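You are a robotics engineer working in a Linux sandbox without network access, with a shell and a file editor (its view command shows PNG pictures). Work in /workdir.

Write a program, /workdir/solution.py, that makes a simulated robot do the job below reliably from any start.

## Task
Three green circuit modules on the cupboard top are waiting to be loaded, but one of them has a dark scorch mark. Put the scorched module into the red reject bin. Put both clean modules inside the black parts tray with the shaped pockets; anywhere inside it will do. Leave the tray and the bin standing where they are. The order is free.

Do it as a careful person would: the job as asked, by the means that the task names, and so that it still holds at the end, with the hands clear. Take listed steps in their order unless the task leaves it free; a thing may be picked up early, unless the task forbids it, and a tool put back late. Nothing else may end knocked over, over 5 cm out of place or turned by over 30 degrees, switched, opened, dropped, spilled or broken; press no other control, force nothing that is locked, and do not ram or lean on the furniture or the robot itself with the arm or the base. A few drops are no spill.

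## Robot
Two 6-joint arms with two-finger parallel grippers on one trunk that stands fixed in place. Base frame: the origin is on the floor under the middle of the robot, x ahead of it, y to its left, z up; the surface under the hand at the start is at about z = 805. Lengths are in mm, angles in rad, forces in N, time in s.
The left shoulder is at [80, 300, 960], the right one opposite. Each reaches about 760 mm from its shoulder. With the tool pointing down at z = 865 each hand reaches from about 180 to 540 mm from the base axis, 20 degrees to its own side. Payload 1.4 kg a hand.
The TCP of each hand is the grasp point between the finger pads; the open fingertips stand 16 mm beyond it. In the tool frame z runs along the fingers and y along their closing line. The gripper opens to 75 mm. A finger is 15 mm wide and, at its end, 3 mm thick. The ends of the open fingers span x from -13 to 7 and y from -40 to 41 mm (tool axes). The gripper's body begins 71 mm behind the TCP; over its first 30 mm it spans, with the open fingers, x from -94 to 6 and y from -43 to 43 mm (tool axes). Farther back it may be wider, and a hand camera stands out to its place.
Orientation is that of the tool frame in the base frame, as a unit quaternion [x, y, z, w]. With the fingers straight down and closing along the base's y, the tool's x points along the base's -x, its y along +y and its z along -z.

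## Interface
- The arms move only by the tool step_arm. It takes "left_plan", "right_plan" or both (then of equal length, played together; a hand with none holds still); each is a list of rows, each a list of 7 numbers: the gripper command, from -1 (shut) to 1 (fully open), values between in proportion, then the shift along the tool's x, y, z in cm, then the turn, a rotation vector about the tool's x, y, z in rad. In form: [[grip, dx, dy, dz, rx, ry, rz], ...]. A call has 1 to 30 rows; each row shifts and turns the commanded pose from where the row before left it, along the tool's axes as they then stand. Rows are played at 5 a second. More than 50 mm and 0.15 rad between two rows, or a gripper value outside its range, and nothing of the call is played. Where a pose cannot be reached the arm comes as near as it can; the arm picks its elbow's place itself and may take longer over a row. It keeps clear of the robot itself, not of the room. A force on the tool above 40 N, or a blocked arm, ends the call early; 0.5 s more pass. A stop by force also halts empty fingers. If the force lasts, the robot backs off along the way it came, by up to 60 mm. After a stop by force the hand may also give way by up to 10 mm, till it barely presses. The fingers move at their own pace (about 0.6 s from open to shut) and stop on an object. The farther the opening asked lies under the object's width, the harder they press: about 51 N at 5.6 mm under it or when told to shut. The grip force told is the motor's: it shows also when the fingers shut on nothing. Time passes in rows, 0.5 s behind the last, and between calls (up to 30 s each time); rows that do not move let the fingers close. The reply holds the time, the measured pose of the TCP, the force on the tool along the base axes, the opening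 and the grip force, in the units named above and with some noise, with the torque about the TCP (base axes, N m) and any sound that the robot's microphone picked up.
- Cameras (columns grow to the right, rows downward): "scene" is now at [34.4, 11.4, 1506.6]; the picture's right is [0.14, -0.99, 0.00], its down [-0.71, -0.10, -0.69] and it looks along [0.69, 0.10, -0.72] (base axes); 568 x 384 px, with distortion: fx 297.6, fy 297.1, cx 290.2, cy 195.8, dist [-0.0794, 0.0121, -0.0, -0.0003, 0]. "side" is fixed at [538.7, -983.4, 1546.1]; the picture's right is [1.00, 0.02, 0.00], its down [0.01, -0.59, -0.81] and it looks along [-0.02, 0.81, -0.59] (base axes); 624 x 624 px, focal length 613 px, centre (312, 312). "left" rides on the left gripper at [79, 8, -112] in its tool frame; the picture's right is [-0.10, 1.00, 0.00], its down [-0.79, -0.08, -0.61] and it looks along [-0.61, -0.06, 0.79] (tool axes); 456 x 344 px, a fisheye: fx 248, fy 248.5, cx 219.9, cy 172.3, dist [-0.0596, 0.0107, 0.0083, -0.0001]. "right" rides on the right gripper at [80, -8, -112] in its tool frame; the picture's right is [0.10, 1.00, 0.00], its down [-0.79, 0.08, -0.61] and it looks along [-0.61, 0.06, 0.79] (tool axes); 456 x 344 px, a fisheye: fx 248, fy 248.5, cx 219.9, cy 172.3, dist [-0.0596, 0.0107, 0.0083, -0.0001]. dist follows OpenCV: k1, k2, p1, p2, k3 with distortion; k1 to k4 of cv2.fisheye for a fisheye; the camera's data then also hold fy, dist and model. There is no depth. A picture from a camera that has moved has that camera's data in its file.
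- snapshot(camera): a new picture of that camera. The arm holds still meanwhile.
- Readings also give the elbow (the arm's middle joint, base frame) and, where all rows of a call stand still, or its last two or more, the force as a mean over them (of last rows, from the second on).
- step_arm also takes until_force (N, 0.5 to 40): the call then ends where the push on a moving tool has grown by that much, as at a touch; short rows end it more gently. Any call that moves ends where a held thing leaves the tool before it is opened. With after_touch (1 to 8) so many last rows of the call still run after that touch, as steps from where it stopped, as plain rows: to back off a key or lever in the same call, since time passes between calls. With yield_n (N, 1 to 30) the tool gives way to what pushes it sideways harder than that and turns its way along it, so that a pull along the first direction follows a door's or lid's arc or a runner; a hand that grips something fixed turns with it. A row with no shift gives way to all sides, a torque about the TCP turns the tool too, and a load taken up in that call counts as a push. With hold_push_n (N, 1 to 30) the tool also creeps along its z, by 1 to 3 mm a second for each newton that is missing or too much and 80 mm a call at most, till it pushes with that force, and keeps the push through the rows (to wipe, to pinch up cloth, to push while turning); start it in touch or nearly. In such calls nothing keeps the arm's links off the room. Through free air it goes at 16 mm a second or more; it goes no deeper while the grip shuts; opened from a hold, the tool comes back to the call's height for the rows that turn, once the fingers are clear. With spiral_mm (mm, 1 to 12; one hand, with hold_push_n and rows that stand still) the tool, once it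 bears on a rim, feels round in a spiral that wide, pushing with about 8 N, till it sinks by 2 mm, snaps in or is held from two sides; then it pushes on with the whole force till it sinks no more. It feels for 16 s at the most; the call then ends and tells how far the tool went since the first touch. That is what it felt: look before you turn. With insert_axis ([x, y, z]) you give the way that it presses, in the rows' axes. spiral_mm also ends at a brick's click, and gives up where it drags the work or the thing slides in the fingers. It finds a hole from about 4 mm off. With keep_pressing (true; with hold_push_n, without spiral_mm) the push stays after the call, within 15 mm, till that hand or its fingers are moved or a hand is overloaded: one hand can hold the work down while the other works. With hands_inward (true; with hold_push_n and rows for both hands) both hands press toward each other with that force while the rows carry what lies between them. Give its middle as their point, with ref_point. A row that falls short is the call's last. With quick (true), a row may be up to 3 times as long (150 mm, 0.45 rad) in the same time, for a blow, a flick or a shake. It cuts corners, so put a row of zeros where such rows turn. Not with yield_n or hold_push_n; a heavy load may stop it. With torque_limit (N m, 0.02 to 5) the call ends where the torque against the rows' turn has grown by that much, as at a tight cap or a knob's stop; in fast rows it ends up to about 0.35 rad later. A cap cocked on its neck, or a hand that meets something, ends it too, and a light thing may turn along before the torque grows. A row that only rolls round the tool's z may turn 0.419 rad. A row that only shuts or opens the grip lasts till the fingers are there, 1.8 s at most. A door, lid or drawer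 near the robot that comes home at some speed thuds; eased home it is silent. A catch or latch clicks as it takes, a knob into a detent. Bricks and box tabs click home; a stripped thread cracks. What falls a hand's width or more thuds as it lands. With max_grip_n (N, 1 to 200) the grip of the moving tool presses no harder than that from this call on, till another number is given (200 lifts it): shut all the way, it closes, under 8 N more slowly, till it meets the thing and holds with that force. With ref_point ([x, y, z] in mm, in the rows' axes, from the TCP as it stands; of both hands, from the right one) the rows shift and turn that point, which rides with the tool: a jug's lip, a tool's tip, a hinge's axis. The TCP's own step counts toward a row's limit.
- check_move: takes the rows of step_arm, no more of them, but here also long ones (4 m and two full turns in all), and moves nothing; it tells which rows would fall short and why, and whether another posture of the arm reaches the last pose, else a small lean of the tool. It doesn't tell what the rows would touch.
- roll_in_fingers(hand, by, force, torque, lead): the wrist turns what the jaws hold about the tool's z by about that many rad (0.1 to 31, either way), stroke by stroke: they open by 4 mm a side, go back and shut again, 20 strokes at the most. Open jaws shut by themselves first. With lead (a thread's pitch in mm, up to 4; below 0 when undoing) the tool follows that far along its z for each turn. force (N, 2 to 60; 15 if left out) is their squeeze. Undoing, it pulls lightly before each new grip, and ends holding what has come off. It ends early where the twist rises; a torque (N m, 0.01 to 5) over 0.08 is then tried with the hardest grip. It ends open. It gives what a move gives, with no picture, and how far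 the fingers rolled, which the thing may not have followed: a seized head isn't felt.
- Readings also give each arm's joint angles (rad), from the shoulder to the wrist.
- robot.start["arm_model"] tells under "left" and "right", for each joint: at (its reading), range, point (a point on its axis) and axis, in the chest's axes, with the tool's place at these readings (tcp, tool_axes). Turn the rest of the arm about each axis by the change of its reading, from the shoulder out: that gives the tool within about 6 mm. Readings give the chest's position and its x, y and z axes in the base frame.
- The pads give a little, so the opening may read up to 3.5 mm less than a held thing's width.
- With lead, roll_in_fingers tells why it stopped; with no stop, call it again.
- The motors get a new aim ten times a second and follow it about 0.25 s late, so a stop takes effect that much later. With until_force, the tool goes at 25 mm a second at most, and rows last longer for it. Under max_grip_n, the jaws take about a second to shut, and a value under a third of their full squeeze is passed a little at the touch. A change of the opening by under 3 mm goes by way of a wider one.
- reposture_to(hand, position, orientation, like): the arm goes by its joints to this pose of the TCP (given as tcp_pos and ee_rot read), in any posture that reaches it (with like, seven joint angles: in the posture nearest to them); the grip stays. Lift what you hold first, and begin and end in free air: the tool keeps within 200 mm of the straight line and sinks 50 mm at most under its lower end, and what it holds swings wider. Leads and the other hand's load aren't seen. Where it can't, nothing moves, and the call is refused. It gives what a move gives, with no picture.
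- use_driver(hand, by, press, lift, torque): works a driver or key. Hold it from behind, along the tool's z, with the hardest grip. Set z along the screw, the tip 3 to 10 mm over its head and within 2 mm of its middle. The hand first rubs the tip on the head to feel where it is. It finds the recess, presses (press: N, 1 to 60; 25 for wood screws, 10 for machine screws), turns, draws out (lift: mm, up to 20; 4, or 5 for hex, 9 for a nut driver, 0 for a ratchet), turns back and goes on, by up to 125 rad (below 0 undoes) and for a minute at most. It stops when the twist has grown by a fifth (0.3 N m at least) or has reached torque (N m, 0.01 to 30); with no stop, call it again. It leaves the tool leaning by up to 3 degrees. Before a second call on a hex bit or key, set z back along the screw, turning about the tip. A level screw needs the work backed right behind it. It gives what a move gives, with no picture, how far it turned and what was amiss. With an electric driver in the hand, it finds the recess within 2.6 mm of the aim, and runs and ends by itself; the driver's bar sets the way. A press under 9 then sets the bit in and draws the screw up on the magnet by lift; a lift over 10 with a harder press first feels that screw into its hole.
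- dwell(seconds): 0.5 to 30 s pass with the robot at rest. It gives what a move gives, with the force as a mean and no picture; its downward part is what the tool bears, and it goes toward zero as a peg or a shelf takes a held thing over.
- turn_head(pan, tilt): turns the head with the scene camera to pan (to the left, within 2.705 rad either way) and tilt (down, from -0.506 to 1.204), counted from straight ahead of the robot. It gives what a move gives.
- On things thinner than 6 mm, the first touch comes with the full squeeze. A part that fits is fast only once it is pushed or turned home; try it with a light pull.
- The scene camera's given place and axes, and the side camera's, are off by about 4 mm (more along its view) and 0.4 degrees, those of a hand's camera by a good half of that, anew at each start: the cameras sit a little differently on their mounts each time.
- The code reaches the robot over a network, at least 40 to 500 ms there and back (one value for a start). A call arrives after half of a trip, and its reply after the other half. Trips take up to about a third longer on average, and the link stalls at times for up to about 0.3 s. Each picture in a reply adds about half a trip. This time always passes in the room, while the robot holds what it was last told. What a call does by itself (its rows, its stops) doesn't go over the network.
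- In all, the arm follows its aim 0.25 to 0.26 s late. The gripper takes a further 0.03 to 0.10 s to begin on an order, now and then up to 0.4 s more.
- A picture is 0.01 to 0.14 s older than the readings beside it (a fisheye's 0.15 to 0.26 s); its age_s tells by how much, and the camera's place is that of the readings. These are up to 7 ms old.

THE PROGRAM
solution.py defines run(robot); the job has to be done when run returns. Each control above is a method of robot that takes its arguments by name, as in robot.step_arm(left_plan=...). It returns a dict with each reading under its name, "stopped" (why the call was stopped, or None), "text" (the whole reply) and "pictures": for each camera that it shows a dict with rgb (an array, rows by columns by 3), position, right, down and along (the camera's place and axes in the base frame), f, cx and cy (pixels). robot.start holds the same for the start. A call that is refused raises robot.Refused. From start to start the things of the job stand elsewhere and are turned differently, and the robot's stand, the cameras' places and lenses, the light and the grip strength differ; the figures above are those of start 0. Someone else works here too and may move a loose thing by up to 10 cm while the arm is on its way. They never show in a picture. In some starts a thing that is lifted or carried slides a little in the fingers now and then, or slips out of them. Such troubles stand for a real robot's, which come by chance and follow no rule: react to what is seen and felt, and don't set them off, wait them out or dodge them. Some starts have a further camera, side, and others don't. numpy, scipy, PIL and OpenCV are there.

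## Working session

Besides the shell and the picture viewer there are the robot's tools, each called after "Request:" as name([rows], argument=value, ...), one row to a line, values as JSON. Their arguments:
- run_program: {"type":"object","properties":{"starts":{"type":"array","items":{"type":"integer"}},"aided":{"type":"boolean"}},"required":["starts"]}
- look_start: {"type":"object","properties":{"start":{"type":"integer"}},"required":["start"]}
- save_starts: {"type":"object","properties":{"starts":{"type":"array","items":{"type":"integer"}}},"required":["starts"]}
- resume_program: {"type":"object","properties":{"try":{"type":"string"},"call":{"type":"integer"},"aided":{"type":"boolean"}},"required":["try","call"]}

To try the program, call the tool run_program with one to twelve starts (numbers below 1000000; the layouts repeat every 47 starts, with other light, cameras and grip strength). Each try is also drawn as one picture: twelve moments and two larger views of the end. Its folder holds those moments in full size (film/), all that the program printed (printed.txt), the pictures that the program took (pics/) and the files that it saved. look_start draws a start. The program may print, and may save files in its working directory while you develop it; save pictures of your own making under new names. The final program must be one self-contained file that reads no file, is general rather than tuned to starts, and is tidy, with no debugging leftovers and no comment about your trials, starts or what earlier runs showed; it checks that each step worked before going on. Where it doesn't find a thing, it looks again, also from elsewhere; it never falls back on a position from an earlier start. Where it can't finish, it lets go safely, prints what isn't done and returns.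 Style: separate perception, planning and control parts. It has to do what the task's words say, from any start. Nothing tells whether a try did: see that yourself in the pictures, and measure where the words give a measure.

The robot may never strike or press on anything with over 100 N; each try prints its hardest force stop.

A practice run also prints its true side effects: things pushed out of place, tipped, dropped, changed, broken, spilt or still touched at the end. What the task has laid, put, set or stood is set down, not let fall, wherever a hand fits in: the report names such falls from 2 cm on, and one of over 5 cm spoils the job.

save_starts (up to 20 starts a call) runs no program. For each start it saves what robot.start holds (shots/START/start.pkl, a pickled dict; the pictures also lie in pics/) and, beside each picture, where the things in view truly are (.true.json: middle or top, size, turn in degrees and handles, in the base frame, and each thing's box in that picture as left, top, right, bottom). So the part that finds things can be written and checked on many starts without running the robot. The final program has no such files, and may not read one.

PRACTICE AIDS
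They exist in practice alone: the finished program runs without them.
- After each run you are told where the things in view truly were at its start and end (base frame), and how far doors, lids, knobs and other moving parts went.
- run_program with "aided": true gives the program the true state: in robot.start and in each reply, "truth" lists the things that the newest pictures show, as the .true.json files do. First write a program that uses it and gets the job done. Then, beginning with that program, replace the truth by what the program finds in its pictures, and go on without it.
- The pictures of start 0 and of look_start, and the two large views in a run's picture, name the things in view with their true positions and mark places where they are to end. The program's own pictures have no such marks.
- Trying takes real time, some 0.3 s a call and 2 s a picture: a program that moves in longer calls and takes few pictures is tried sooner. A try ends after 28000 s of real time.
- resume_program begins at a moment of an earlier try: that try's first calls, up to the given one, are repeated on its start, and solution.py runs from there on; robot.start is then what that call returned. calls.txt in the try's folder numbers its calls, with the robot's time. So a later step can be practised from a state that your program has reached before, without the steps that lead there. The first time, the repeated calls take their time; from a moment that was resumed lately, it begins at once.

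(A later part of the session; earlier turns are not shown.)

Request:
run_program(starts=[941,945,949,953,957,960,965,969,973,977,981,985])

```text
start 941: the program ran to its end; ended at 270 s after 162 calls; force stops 0; side effects: none; picture: runs/072_start941/film.png
truly, at the start (base frame, mm): scorched control module middle [419.0, -331.0, 820.0], turned 139.0 degrees; red reject bin middle [676.0, -305.0, 867.0], turned -96.0 degrees; control module middle [439.0, -167.0, 820.0], turned 5.0 degrees; high parts tray middle [569.0, 224.0, 847.0], turned -132.0 degrees; control module middle [610.0, -160.0, 820.0], turned -90.0 degrees
truly, at the end (base frame, mm): scorched control module middle [650.0, -300.0, 824.0], turned -102.0 degrees; red reject bin middle [676.0, -305.0, 867.0], turned -96.0 degrees; control module middle [570.0, 284.0, 886.0], turned 5.0 degrees; high parts tray middle [569.0, 224.0, 847.0], turned -132.0 degrees; control module middle [574.0, 126.0, 886.0], turned 0.0 degrees
truly, parts that move: right stock cupboard door turns from 0 (shut) to 88 (open) degrees: 0 at the start, 0 to 0 on the way, 0 at the end
All three modules are sorted.

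start 945: the program ran to its end; ended at 247 s after 170 calls; force stops 0; side effects: none; picture: runs/072_start945/film.png
truly, at the start (base frame, mm): scorched control module middle [429.0, -434.0, 820.0], turned -8.0 degrees; red reject bin middle [778.0, -421.0, 867.0], turned 135.0 degrees; control module middle [465.0, -221.0, 820.0], turned 101.0 degrees; high parts tray middle [601.0, 161.0, 847.0], turned -21.0 degrees; control module middle [710.0, -168.0, 820.0], turned 98.0 degrees
truly, at the end (base frame, mm): scorched control module middle [749.0, -448.0, 818.0], turned -113.0 degrees; red reject bin middle [777.0, -421.0, 867.0], turned 135.0 degrees; control module middle [507.0, 107.0, 886.0], turned -155.0 degrees; high parts tray middle [601.0, 161.0, 847.0], turned -21.0 degrees; control module middle [567.0, 240.0, 886.0], turned -163.0 degrees
truly, parts that move: right stock cupboard door turns from 0 (shut) to 88 (open) degrees: 0 at the start, 0 to 0 on the way, 0 at the end
All three modules are sorted.

start 949: the program ran to its end; ended at 289 s after 171 calls; force stops 0; side effects: none; picture: runs/072_start949/film.png
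truly, at the start (base frame, mm): scorched control module middle [375.0, -248.0, 820.0], turned 130.0 degrees; red reject bin middle [627.0, -319.0, 867.0], turned 14.0 degrees; control module middle [400.0, -35.0, 820.0], turned 170.0 degrees; high parts tray middle [662.0, 340.0, 847.0], turned 1.0 degrees; control module middle [553.0, -36.0, 820.0], turned -62.0 degrees
truly, at the end (base frame, mm): scorched control module middle [628.0, -300.0, 824.0], turned -171.0 degrees; red reject bin middle [627.0, -319.0, 867.0], turned 14.0 degrees; control module middle [609.0, 380.0, 886.0], turned 135.0 degrees; high parts tray middle [662.0, 340.0, 847.0], turned 1.0 degrees; control module middle [593.0, 242.0, 886.0], turned 26.0 degrees
truly, parts that move: right stock cupboard door turns from 0 (shut) to 88 (open) degrees: 0 at the start, 0 to 0 on the way, 0 at the end
Looking again: the module is not where it was seen.
All three modules are sorted.

start 953: the program ran to its end; ended at 269 s after 168 calls; force stops 0; side effects: none; picture: runs/072_start953/film.png
truly, at the start (base frame, mm): scorched control module middle [407.0, -98.0, 820.0], turned -162.0 degrees; red reject bin middle [716.0, -123.0, 867.0], turned 9.0 degrees; control module middle [356.0, 80.0, 820.0], turned -81.0 degrees; high parts tray middle [600.0, 505.0, 847.0], turned 120.0 degrees; control module middle [606.0, 113.0, 820.0], turned -59.0 degrees
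truly, at the end (base frame, mm): scorched control module middle [743.0, -166.0, 824.0], turned -171.0 degrees; red reject bin middle [717.0, -123.0, 867.0], turned 9.0 degrees; control module middle [512.0, 542.0, 884.0], turned 77.0 degrees; high parts tray middle [600.0, 505.0, 847.0], turned 120.0 degrees; control module middle [632.0, 450.0, 886.0], turned 164.0 degrees
truly, parts that move: middle stock cupboard door turns from 0 (shut) to 88 (open) degrees: 0 at the start, 0 to 0 on the way, 0 at the end
All three modules are sorted.

start 957: the program ran to its end; ended at 338 s after 185 calls; force stops 0; side effects: none; picture: runs/072_start957/film.png
truly, at the start (base frame, mm): scorched control module middle [418.0, -467.0, 820.0], turned -149.0 degrees; red reject bin middle [680.0, -501.0, 867.0], turned -108.0 degrees; control module middle [411.0, -321.0, 820.0], turned 65.0 degrees; high parts tray middle [543.0, 145.0, 847.0], turned 52.0 degrees; control module middle [641.0, -274.0, 820.0], turned -95.0 degrees
truly, at the end (base frame, mm): scorched control module middle [652.0, -503.0, 824.0], turned -128.0 degrees; red reject bin middle [680.0, -501.0, 867.0], turned -108.0 degrees; control module middle [446.0, 138.0, 886.0], turned 93.0 degrees; high parts tray middle [543.0, 145.0, 847.0], turned 52.0 degrees; control module middle [572.0, 192.0, 886.0], turned 5.0 degrees
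truly, parts that move: right stock cupboard door turns from 0 (shut) to 88 (open) degrees: 0 at the start, 0 to 0 on the way, 0 at the end
Looking again: the module is not where it was seen.
All three modules are sorted.

start 960: the program ran to its end; ended at 252 s after 168 calls; force stops 0; side effects: none; picture: runs/072_start960/film.png
truly, at the start (base frame, mm): scorched control module middle [463.0, -404.0, 820.0], turned 157.0 degrees; red reject bin middle [646.0, -470.0, 867.0], turned -161.0 degrees; control module middle [453.0, -208.0, 820.0], turned 126.0 degrees; high parts tray middle [606.0, 215.0, 847.0], turned 46.0 degrees; control module middle [620.0, -224.0, 820.0], turned 38.0 degrees
truly, at the end (base frame, mm): scorched control module middle [643.0, -447.0, 824.0], turned -165.0 degrees; red reject bin middle [646.0, -470.0, 867.0], turned -161.0 degrees; control module middle [599.0, 295.0, 886.0], turned 7.0 degrees; high parts tray middle [606.0, 215.0, 847.0], turned 46.0 degrees; control module middle [614.0, 120.0, 886.0], turned 61.0 degrees
All three modules are sorted.

start 965: the program ran to its end; ended at 444 s after 262 calls; force stops 0; side effects: none; picture: runs/072_start965/film.png
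truly, at the start (base frame, mm): scorched control module middle [391.0, -174.0, 820.0], turned 127.0 degrees; red reject bin middle [661.0, -200.0, 867.0], turned -2.0 degrees; control module middle [479.0, -11.0, 820.0], turned -153.0 degrees; high parts tray middle [492.0, 360.0, 847.0], turned -67.0 degrees; control module middle [694.0, -7.0, 820.0], turned -80.0 degrees
truly, at the end (base frame, mm): scorched control module middle [668.0, -199.0, 824.0], turned 170.0 degrees; red reject bin middle [661.0, -200.0, 867.0], turned -2.0 degrees; control module middle [455.0, 268.0, 885.0], turned 156.0 degrees; high parts tray middle [492.0, 360.0, 847.0], turned -67.0 degrees; control module middle [435.0, 430.0, 886.0], turned 68.0 degrees
Looking again: the module is out of reach for this grasp.
Looking again: the module hangs too far out of the fingers.
All three modules are sorted.

start 969: the program ran to its end; ended at 342 s after 216 calls; force stops 0; side effects: none; picture: runs/072_start969/film.png
truly, at the start (base frame, mm): scorched control module middle [450.0, -218.0, 820.0], turned -145.0 degrees; red reject bin middle [743.0, -362.0, 867.0], turned 86.0 degrees; control module middle [523.0, -68.0, 820.0], turned 1.0 degrees; high parts tray middle [708.0, 277.0, 847.0], turned 171.0 degrees; control module middle [718.0, -85.0, 820.0], turned -87.0 degrees
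truly, at the end (base frame, mm): scorched control module middle [718.0, -359.0, 824.0], turned 157.0 degrees; red reject bin middle [743.0, -362.0, 867.0], turned 86.0 degrees; control module middle [672.0, 344.0, 886.0], turned 30.0 degrees; high parts tray middle [708.0, 277.0, 847.0], turned 171.0 degrees; control module middle [644.0, 210.0, 886.0], turned 15.0 degrees
Looking again: the module hangs too far out of the fingers.
Looking again: the module is out of reach for this grasp.
All three modules are sorted.

start 973: the program ran to its end; ended at 298 s after 171 calls; force stops 0; side effects: none; picture: runs/072_start973/film.png
truly, at the start (base frame, mm): scorched control module middle [467.0, -296.0, 820.0], turned 74.0 degrees; red reject bin middle [683.0, -329.0, 867.0], turned -40.0 degrees; control module middle [369.0, -92.0, 820.0], turned -72.0 degrees; high parts tray middle [571.0, 319.0, 847.0], turned 158.0 degrees; control module middle [745.0, -96.0, 820.0], turned -64.0 degrees
truly, at the end (base frame, mm): scorched control module middle [675.0, -351.0, 824.0], turned 138.0 degrees; red reject bin middle [683.0, -329.0, 867.0], turned -40.0 degrees; control module middle [543.0, 397.0, 886.0], turned 25.0 degrees; high parts tray middle [571.0, 319.0, 847.0], turned 158.0 degrees; control module middle [572.0, 246.0, 883.0], turned 33.0 degrees
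All three modules are sorted.

start 977: the program ran to its end; ended at 398 s after 209 calls; force stops 0; side effects: none; picture: runs/072_start977/film.png
truly, at the start (base frame, mm): scorched control module middle [466.0, -318.0, 820.0], turned 45.0 degrees; red reject bin middle [691.0, -270.0, 867.0], turned 98.0 degrees; control module middle [449.0, -109.0, 820.0], turned -57.0 degrees; high parts tray middle [573.0, 277.0, 847.0], turned 158.0 degrees; control module middle [715.0, -76.0, 820.0], turned -161.0 degrees
truly, at the end (base frame, mm): scorched control module middle [671.0, -281.0, 824.0], turned -77.0 degrees; red reject bin middle [691.0, -270.0, 867.0], turned 98.0 degrees; control module middle [553.0, 361.0, 886.0], turned 27.0 degrees; high parts tray middle [573.0, 277.0, 847.0], turned 158.0 degrees; control module middle [499.0, 215.0, 886.0], turned -153.0 degrees
All three modules are sorted.

start 981: the program ran to its end; ended at 295 s after 174 calls; force stops 0; side effects: scorched control module was let fall 3 cm into its place; picture: runs/072_start981/film.png
truly, at the start (base frame, mm): scorched control module middle [430.0, -228.0, 820.0], turned 127.0 degrees; red reject bin middle [757.0, -306.0, 867.0], turned -84.0 degrees; control module middle [441.0, -45.0, 820.0], turned 72.0 degrees; high parts tray middle [587.0, 356.0, 847.0], turned -57.0 degrees; control module middle [709.0, -53.0, 820.0], turned -137.0 degrees
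truly, at the end (base frame, mm): scorched control module middle [777.0, -318.0, 824.0], turned 97.0 degrees; red reject bin middle [759.0, -308.0, 867.0], turned -83.0 degrees; control module middle [547.0, 279.0, 886.0], turned 169.0 degrees; high parts tray middle [587.0, 356.0, 847.0], turned -57.0 degrees; control module middle [571.0, 432.0, 886.0], turned 175.0 degrees
truly, parts that move: right stock cupboard door turns from 0 (shut) to 88 (open) degrees: 0 at the start, 0 to 0 on the way, 0 at the end
All three modules are sorted.

start 985: the program ran to its end; ended at 284 s after 181 calls; force stops 0; side effects: none; picture: runs/072_start985/film.png
truly, at the start (base frame, mm): scorched control module middle [426.0, -207.0, 820.0], turned 89.0 degrees; red reject bin middle [784.0, -318.0, 867.0], turned -180.0 degrees; control module middle [442.0, -90.0, 820.0], turned 105.0 degrees; high parts tray middle [559.0, 273.0, 847.0], turned 61.0 degrees; control module middle [639.0, -85.0, 820.0], turned 79.0 degrees
truly, at the end (base frame, mm): scorched control module middle [802.0, -314.0, 824.0], turned -180.0 degrees; red reject bin middle [785.0, -318.0, 867.0], turned 180.0 degrees; control module middle [509.0, 361.0, 886.0], turned 110.0 degrees; high parts tray middle [559.0, 273.0, 847.0], turned 61.0 degrees; control module middle [519.0, 227.0, 886.0], turned 111.0 degrees
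truly, parts that move: right stock cupboard door turns from 0 (shut) to 88 (open) degrees: 0 at the start, 0 to 0 on the way, 0 at the end
Looking again: the module is not where it was seen.
All three modules are sorted.
```

```bash
cd /workdir && python3 - <<'E'
import glob,cv2,numpy as np
def red(f):
    im=cv2.imread(f).astype(int)[20:150,150:300];return (im[...,2]-im[...,1]>40).sum()
t=[cv2.imread(max(glob.glob(f'runs/072_start{s}/pics/*_right.png'),key=red)) for s in (945,981)]
cv2.imwrite('view/chk.png',np.hstack(t))
E
```

```text
(no output)
```

View /workdir/view/chk.png

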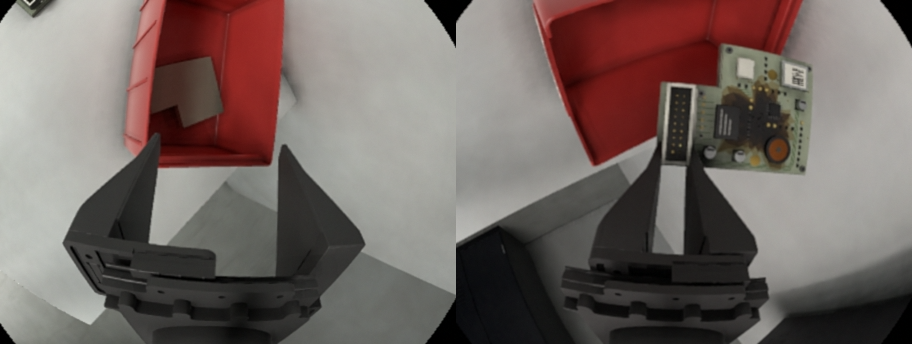

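Request:
run_program(starts=[1413,1417,1421,1424,1429,1433,1437,1440,1445,1448,1449,1452])

```text
start 1413: the program ran to its end; ended at 338 s after 180 calls; force stops 0; side effects: none; picture: runs/073_start1413/film.png
truly, at the start (base frame, mm): scorched control module middle [411.0, -102.0, 820.0], turned 72.0 degrees; red reject bin middle [806.0, -152.0, 867.0], turned -29.0 degrees; control module middle [399.0, 119.0, 820.0], turned 178.0 degrees; high parts tray middle [602.0, 461.0, 847.0], turned -16.0 degrees; control module middle [601.0, 67.0, 820.0], turned -156.0 degrees
truly, at the end (base frame, mm): scorched control module middle [778.0, -203.0, 824.0], turned -137.0 degrees; red reject bin middle [807.0, -152.0, 867.0], turned -29.0 degrees; control module middle [520.0, 409.0, 886.0], turned 119.0 degrees; high parts tray middle [602.0, 461.0, 847.0], turned -16.0 degrees; control module middle [621.0, 512.0, 886.0], turned -152.0 degrees
truly, parts that move: middle stock cupboard door turns from 0 (shut) to 88 (open) degrees: 0 at the start, 0 to 0 on the way, 0 at the end
All three modules are sorted.

start 1417: the program ran to its end; ended at 296 s after 178 calls; force stops 0; side effects: none; picture: runs/073_start1417/film.png
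truly, at the start (base frame, mm): scorched control module middle [461.0, -116.0, 820.0], turned 93.0 degrees; red reject bin middle [662.0, -183.0, 867.0], turned 156.0 degrees; control module middle [431.0, 59.0, 820.0], turned 77.0 degrees; high parts tray middle [681.0, 482.0, 847.0], turned -85.0 degrees; control module middle [683.0, 69.0, 820.0], turned 44.0 degrees
truly, at the end (base frame, mm): scorched control module middle [660.0, -205.0, 824.0], turned -21.0 degrees; red reject bin middle [662.0, -183.0, 867.0], turned 156.0 degrees; control module middle [622.0, 408.0, 886.0], turned 76.0 degrees; high parts tray middle [681.0, 482.0, 847.0], turned -85.0 degrees; control module middle [621.0, 575.0, 884.0], turned 52.0 degrees
truly, parts that move: middle stock cupboard door turns from 0 (shut) to 88 (open) degrees: 0 at the start, 0 to 0 on the way, 0 at the end
Looking again: the module is not where it was seen.
All three modules are sorted.

start 1421: the program ran to its end; ended at 247 s after 149 calls; force stops 0; side effects: none; picture: runs/073_start1421/film.png
truly, at the start (base frame, mm): scorched control module middle [406.0, -24.0, 820.0], turned -80.0 degrees; red reject bin middle [630.0, -145.0, 867.0], turned 4.0 degrees; control module middle [427.0, 97.0, 820.0], turned 104.0 degrees; high parts tray middle [594.0, 465.0, 847.0], turned -120.0 degrees; control module middle [649.0, 66.0, 820.0], turned 133.0 degrees
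truly, at the end (base frame, mm): scorched control module middle [627.0, -145.0, 824.0], turned -177.0 degrees; red reject bin middle [630.0, -145.0, 867.0], turned 4.0 degrees; control module middle [509.0, 494.0, 886.0], turned 108.0 degrees; high parts tray middle [594.0, 465.0, 847.0], turned -120.0 degrees; control module middle [589.0, 357.0, 886.0], turned -169.0 degrees
truly, parts that move: middle stock cupboard door turns from 0 (shut) to 88 (open) degrees: 0 at the start, 0 to 0 on the way, 0 at the end
Looking again: the module is not where it was seen.
All three modules are sorted.

start 1424: the program ran to its end; ended at 308 s after 172 calls; force stops 0; side effects: none; picture: runs/073_start1424/film.png
truly, at the start (base frame, mm): scorched control module middle [424.0, -122.0, 820.0], turned -80.0 degrees; red reject bin middle [775.0, -77.0, 867.0], turned -152.0 degrees; control module middle [388.0, 106.0, 820.0], turned 85.0 degrees; high parts tray middle [627.0, 383.0, 847.0], turned 1.0 degrees; control module middle [560.0, 52.0, 820.0], turned 20.0 degrees
truly, at the end (base frame, mm): scorched control module middle [777.0, -62.0, 824.0], turned -29.0 degrees; red reject bin middle [776.0, -76.0, 867.0], turned -152.0 degrees; control module middle [541.0, 423.0, 886.0], turned 140.0 degrees; high parts tray middle [627.0, 383.0, 847.0], turned 1.0 degrees; control module middle [623.0, 293.0, 886.0], turned 46.0 degrees
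Looking again: the module is not where it was seen.
All three modules are sorted.

start 1429: the program ran to its end; ended at 443 s after 264 calls; force stops 0; side effects: none; picture: runs/073_start1429/film.png
truly, at the start (base frame, mm): scorched control module middle [369.0, -381.0, 820.0], turned -89.0 degrees; red reject bin middle [806.0, -372.0, 867.0], turned -170.0 degrees; control module middle [437.0, -149.0, 820.0], turned 121.0 degrees; high parts tray middle [583.0, 282.0, 847.0], turned -134.0 degrees; control module middle [637.0, -158.0, 820.0], turned -76.0 degrees
truly, at the end (base frame, mm): scorched control module middle [814.0, -359.0, 824.0], turned -83.0 degrees; red reject bin middle [806.0, -372.0, 867.0], turned -170.0 degrees; control module middle [561.0, 217.0, 886.0], turned -176.0 degrees; high parts tray middle [583.0, 282.0, 847.0], turned -135.0 degrees; control module middle [554.0, 374.0, 887.0], turned 89.0 degrees
Looking again: the module is not where it was seen.
Looking again: the right arm stopped: stopped in row 2 (right hand): the held thing left the tool; the commanded pose is now the measured one.
Looking again: the right arm stopped: stopped in row 15 (right hand): the held thing left the tool; the commanded pose is now the measured one.
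Looking again: the right arm stopped: stopped in row 20 (right hand): the held thing left the tool; the commanded pose is now the measured one.
All three modules are sorted.

start 1433: the program ran to its end; ended at 591 s after 304 calls; force stops 0; side effects: none; picture: runs/073_start1433/film.png
truly, at the start (base frame, mm): scorched control module middle [545.0, -234.0, 820.0], turned -110.0 degrees; red reject bin middle [763.0, -243.0, 867.0], turned 121.0 degrees; control module middle [449.0, -63.0, 820.0], turned -88.0 degrees; high parts tray middle [570.0, 258.0, 847.0], turned 174.0 degrees; control module middle [587.0, -49.0, 820.0], turned 179.0 degrees
truly, at the end (base frame, mm): scorched control module middle [756.0, -253.0, 824.0], turned -165.0 degrees; red reject bin middle [763.0, -249.0, 867.0], turned 124.0 degrees; control module middle [519.0, 173.0, 886.0], turned -144.0 degrees; high parts tray middle [570.0, 258.0, 847.0], turned 174.0 degrees; control module middle [499.0, 324.0, 886.0], turned 117.0 degrees
Looking again: the module is not where it was seen.
All three modules are sorted.

start 1437: the program ran to its end; ended at 321 s after 201 calls; force stops 0; side effects: none; picture: runs/073_start1437/film.png
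truly, at the start (base frame, mm): scorched control module middle [385.0, -267.0, 820.0], turned -101.0 degrees; red reject bin middle [747.0, -351.0, 867.0], turned -26.0 degrees; control module middle [482.0, -126.0, 820.0], turned -92.0 degrees; high parts tray middle [562.0, 244.0, 847.0], turned -88.0 degrees; control module middle [623.0, -91.0, 820.0], turned 171.0 degrees
truly, at the end (base frame, mm): scorched control module middle [750.0, -396.0, 824.0], turned 155.0 degrees; red reject bin middle [748.0, -352.0, 867.0], turned -26.0 degrees; control module middle [493.0, 177.0, 886.0], turned 136.0 degrees; high parts tray middle [562.0, 244.0, 847.0], turned -88.0 degrees; control module middle [592.0, 312.0, 886.0], turned 145.0 degrees
All three modules are sorted.

start 1440: the program ran to its end; ended at 337 s after 204 calls; force stops 0; side effects: none; picture: runs/073_start1440/film.png
truly, at the start (base frame, mm): scorched control module middle [398.0, -262.0, 820.0], turned -36.0 degrees; red reject bin middle [759.0, -178.0, 867.0], turned -160.0 degrees; control module middle [428.0, -32.0, 820.0], turned -82.0 degrees; high parts tray middle [617.0, 277.0, 847.0], turned -88.0 degrees; control module middle [566.0, -42.0, 820.0], turned -164.0 degrees
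truly, at the end (base frame, mm): scorched control module middle [784.0, -136.0, 867.0], turned -71.0 degrees; red reject bin middle [759.0, -178.0, 867.0], turned -160.0 degrees; control module middle [549.0, 209.0, 886.0], turned 136.0 degrees; high parts tray middle [617.0, 277.0, 847.0], turned -88.0 degrees; control module middle [629.0, 351.0, 886.0], turned 133.0 degrees
truly, parts that move: right stock cupboard door turns from 0 (shut) to 88 (open) degrees: 0 at the start, 0 to 0 on the way, 0 at the end
Looking again: the module is out of reach for this grasp.
All three modules are sorted.

start 1445: the program ran to its end; ended at 401 s after 222 calls; force stops 0; side effects: none; picture: runs/073_start1445/film.png
truly, at the start (base frame, mm): scorched control module middle [438.0, -248.0, 820.0], turned -68.0 degrees; red reject bin middle [708.0, -339.0, 867.0], turned -105.0 degrees; control module middle [471.0, -98.0, 820.0], turned -70.0 degrees; high parts tray middle [578.0, 327.0, 847.0], turned -176.0 degrees; control module middle [670.0, -70.0, 820.0], turned -79.0 degrees
truly, at the end (base frame, mm): scorched control module middle [694.0, -340.0, 824.0], turned -112.0 degrees; red reject bin middle [708.0, -339.0, 867.0], turned -105.0 degrees; control module middle [512.0, 394.0, 886.0], turned 57.0 degrees; high parts tray middle [578.0, 327.0, 847.0], turned -176.0 degrees; control module middle [550.0, 252.0, 886.0], turned 53.0 degrees
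Looking again: the module hangs too far out of the fingers.
All three modules are sorted.

start 1448: the program ran to its end; ended at 339 s after 186 calls; force stops 0; side effects: none; picture: runs/073_start1448/film.png
truly, at the start (base frame, mm): scorched control module middle [375.0, -253.0, 820.0], turned -96.0 degrees; red reject bin middle [593.0, -353.0, 867.0], turned -120.0 degrees; control module middle [476.0, 4.0, 820.0], turned 110.0 degrees; high parts tray middle [610.0, 369.0, 847.0], turned -94.0 degrees; control module middle [703.0, -45.0, 820.0], turned -158.0 degrees
truly, at the end (base frame, mm): scorched control module middle [586.0, -354.0, 824.0], turned -120.0 degrees; red reject bin middle [593.0, -353.0, 867.0], turned -120.0 degrees; control module middle [534.0, 312.0, 886.0], turned 129.0 degrees; high parts tray middle [610.0, 369.0, 847.0], turned -94.0 degrees; control module middle [581.0, 472.0, 886.0], turned 44.0 degrees
truly, parts that move: right stock cupboard door turns from 0 (shut) to 88 (open) degrees: 0 at the start, 0 to 0 on the way, 0 at the end
All three modules are sorted.

start 1449: the program ran to its end; ended at 401 s after 251 calls; force stops 0; side effects: none; picture: runs/073_start1449/film.png
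truly, at the start (base frame, mm): scorched control module middle [560.0, -160.0, 820.0], turned -126.0 degrees; red reject bin middle [815.0, -226.0, 867.0], turned 173.0 degrees; control module middle [539.0, 7.0, 820.0], turned -110.0 degrees; high parts tray middle [667.0, 418.0, 847.0], turned 19.0 degrees; control module middle [746.0, 55.0, 820.0], turned -94.0 degrees
truly, at the end (base frame, mm): scorched control module middle [820.0, -261.0, 824.0], turned -83.0 degrees; red reject bin middle [816.0, -226.0, 867.0], turned 173.0 degrees; control module middle [543.0, 449.0, 886.0], turned 161.0 degrees; high parts tray middle [667.0, 418.0, 847.0], turned 20.0 degrees; control module middle [619.0, 307.0, 883.0], turned -66.0 degrees
Looking again: the module is out of reach for this grasp.
All three modules are sorted.

start 1452: the program ran to its end; ended at 208 s after 126 calls; force stops 0; side effects: none; picture: runs/073_start1452/film.png
truly, at the start (base frame, mm): scorched control module middle [441.0, -81.0, 820.0], turned 50.0 degrees; red reject bin middle [789.0, -43.0, 867.0], turned 95.0 degrees; control module middle [432.0, 99.0, 820.0], turned -112.0 degrees; high parts tray middle [570.0, 539.0, 847.0], turned -29.0 degrees; control module middle [606.0, 39.0, 820.0], turned 177.0 degrees
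truly, at the end (base frame, mm): scorched control module middle [751.0, -54.0, 865.0], turned -71.0 degrees; red reject bin middle [789.0, -43.0, 867.0], turned 94.0 degrees; control module middle [494.0, 573.0, 886.0], turned 104.0 degrees; high parts tray middle [570.0, 539.0, 847.0], turned -29.0 degrees; control module middle [568.0, 429.0, 886.0], turned -164.0 degrees
All three modules are sorted.
```

```bash
cd /workdir && cmp solution.py final_v5.py && echo same && wc -l solution.py && python3 -m py_compile solution.py && grep -nE "open\(|pickle|imwrite|truth|np\.save|\.save\(" solution.py; ls runs/073_start1440 runs/073_start1452; cat runs/073_start1440/printed.txt; echo ---; cat runs/073_start1452/printed.txt
```

```text
same
1735 solution.py
runs/073_start1440:
calls.txt
film
film.png
pics
printed.txt
solution.py

runs/073_start1452:
calls.txt
film
film.png
pics
printed.txt
solution.py
Looking again: the module is out of reach for this grasp.
All three modules are sorted.
---
All three modules are sorted.
```

View /workdir/runs/073_start1440/film.png

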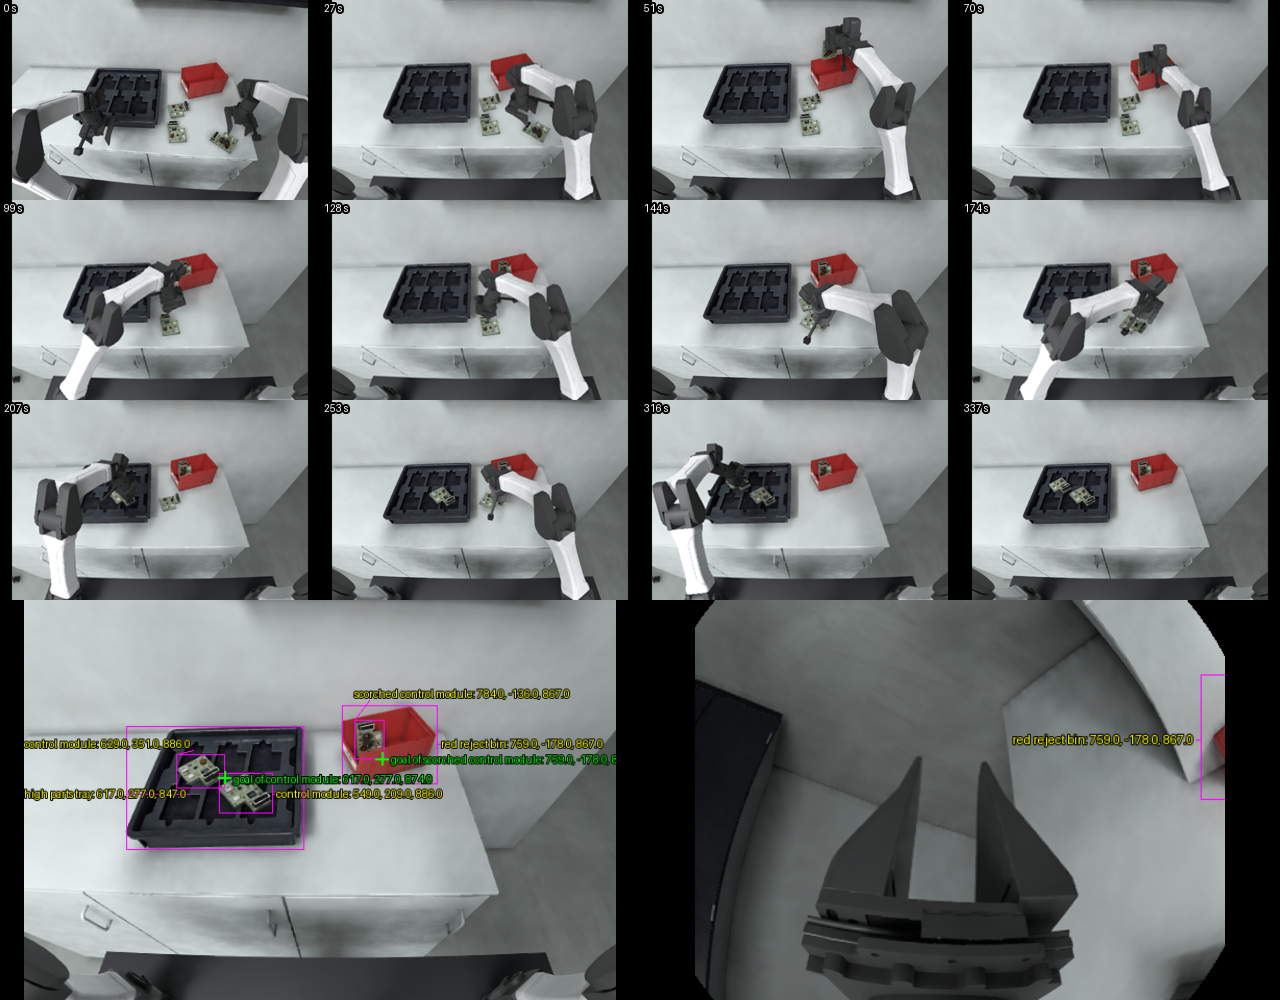

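View /workdir/runs/073_start1452/film.png

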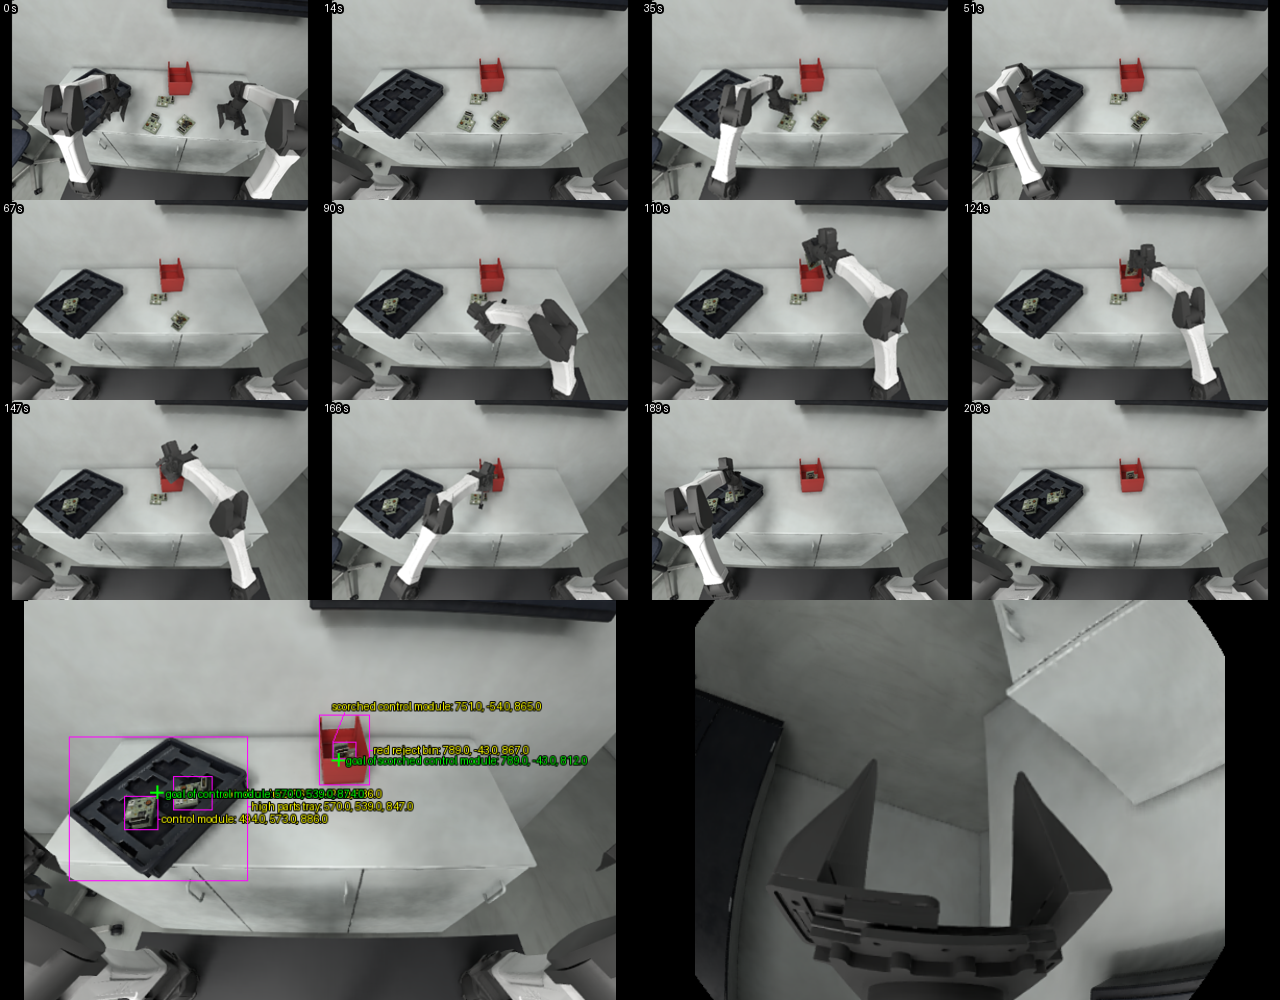

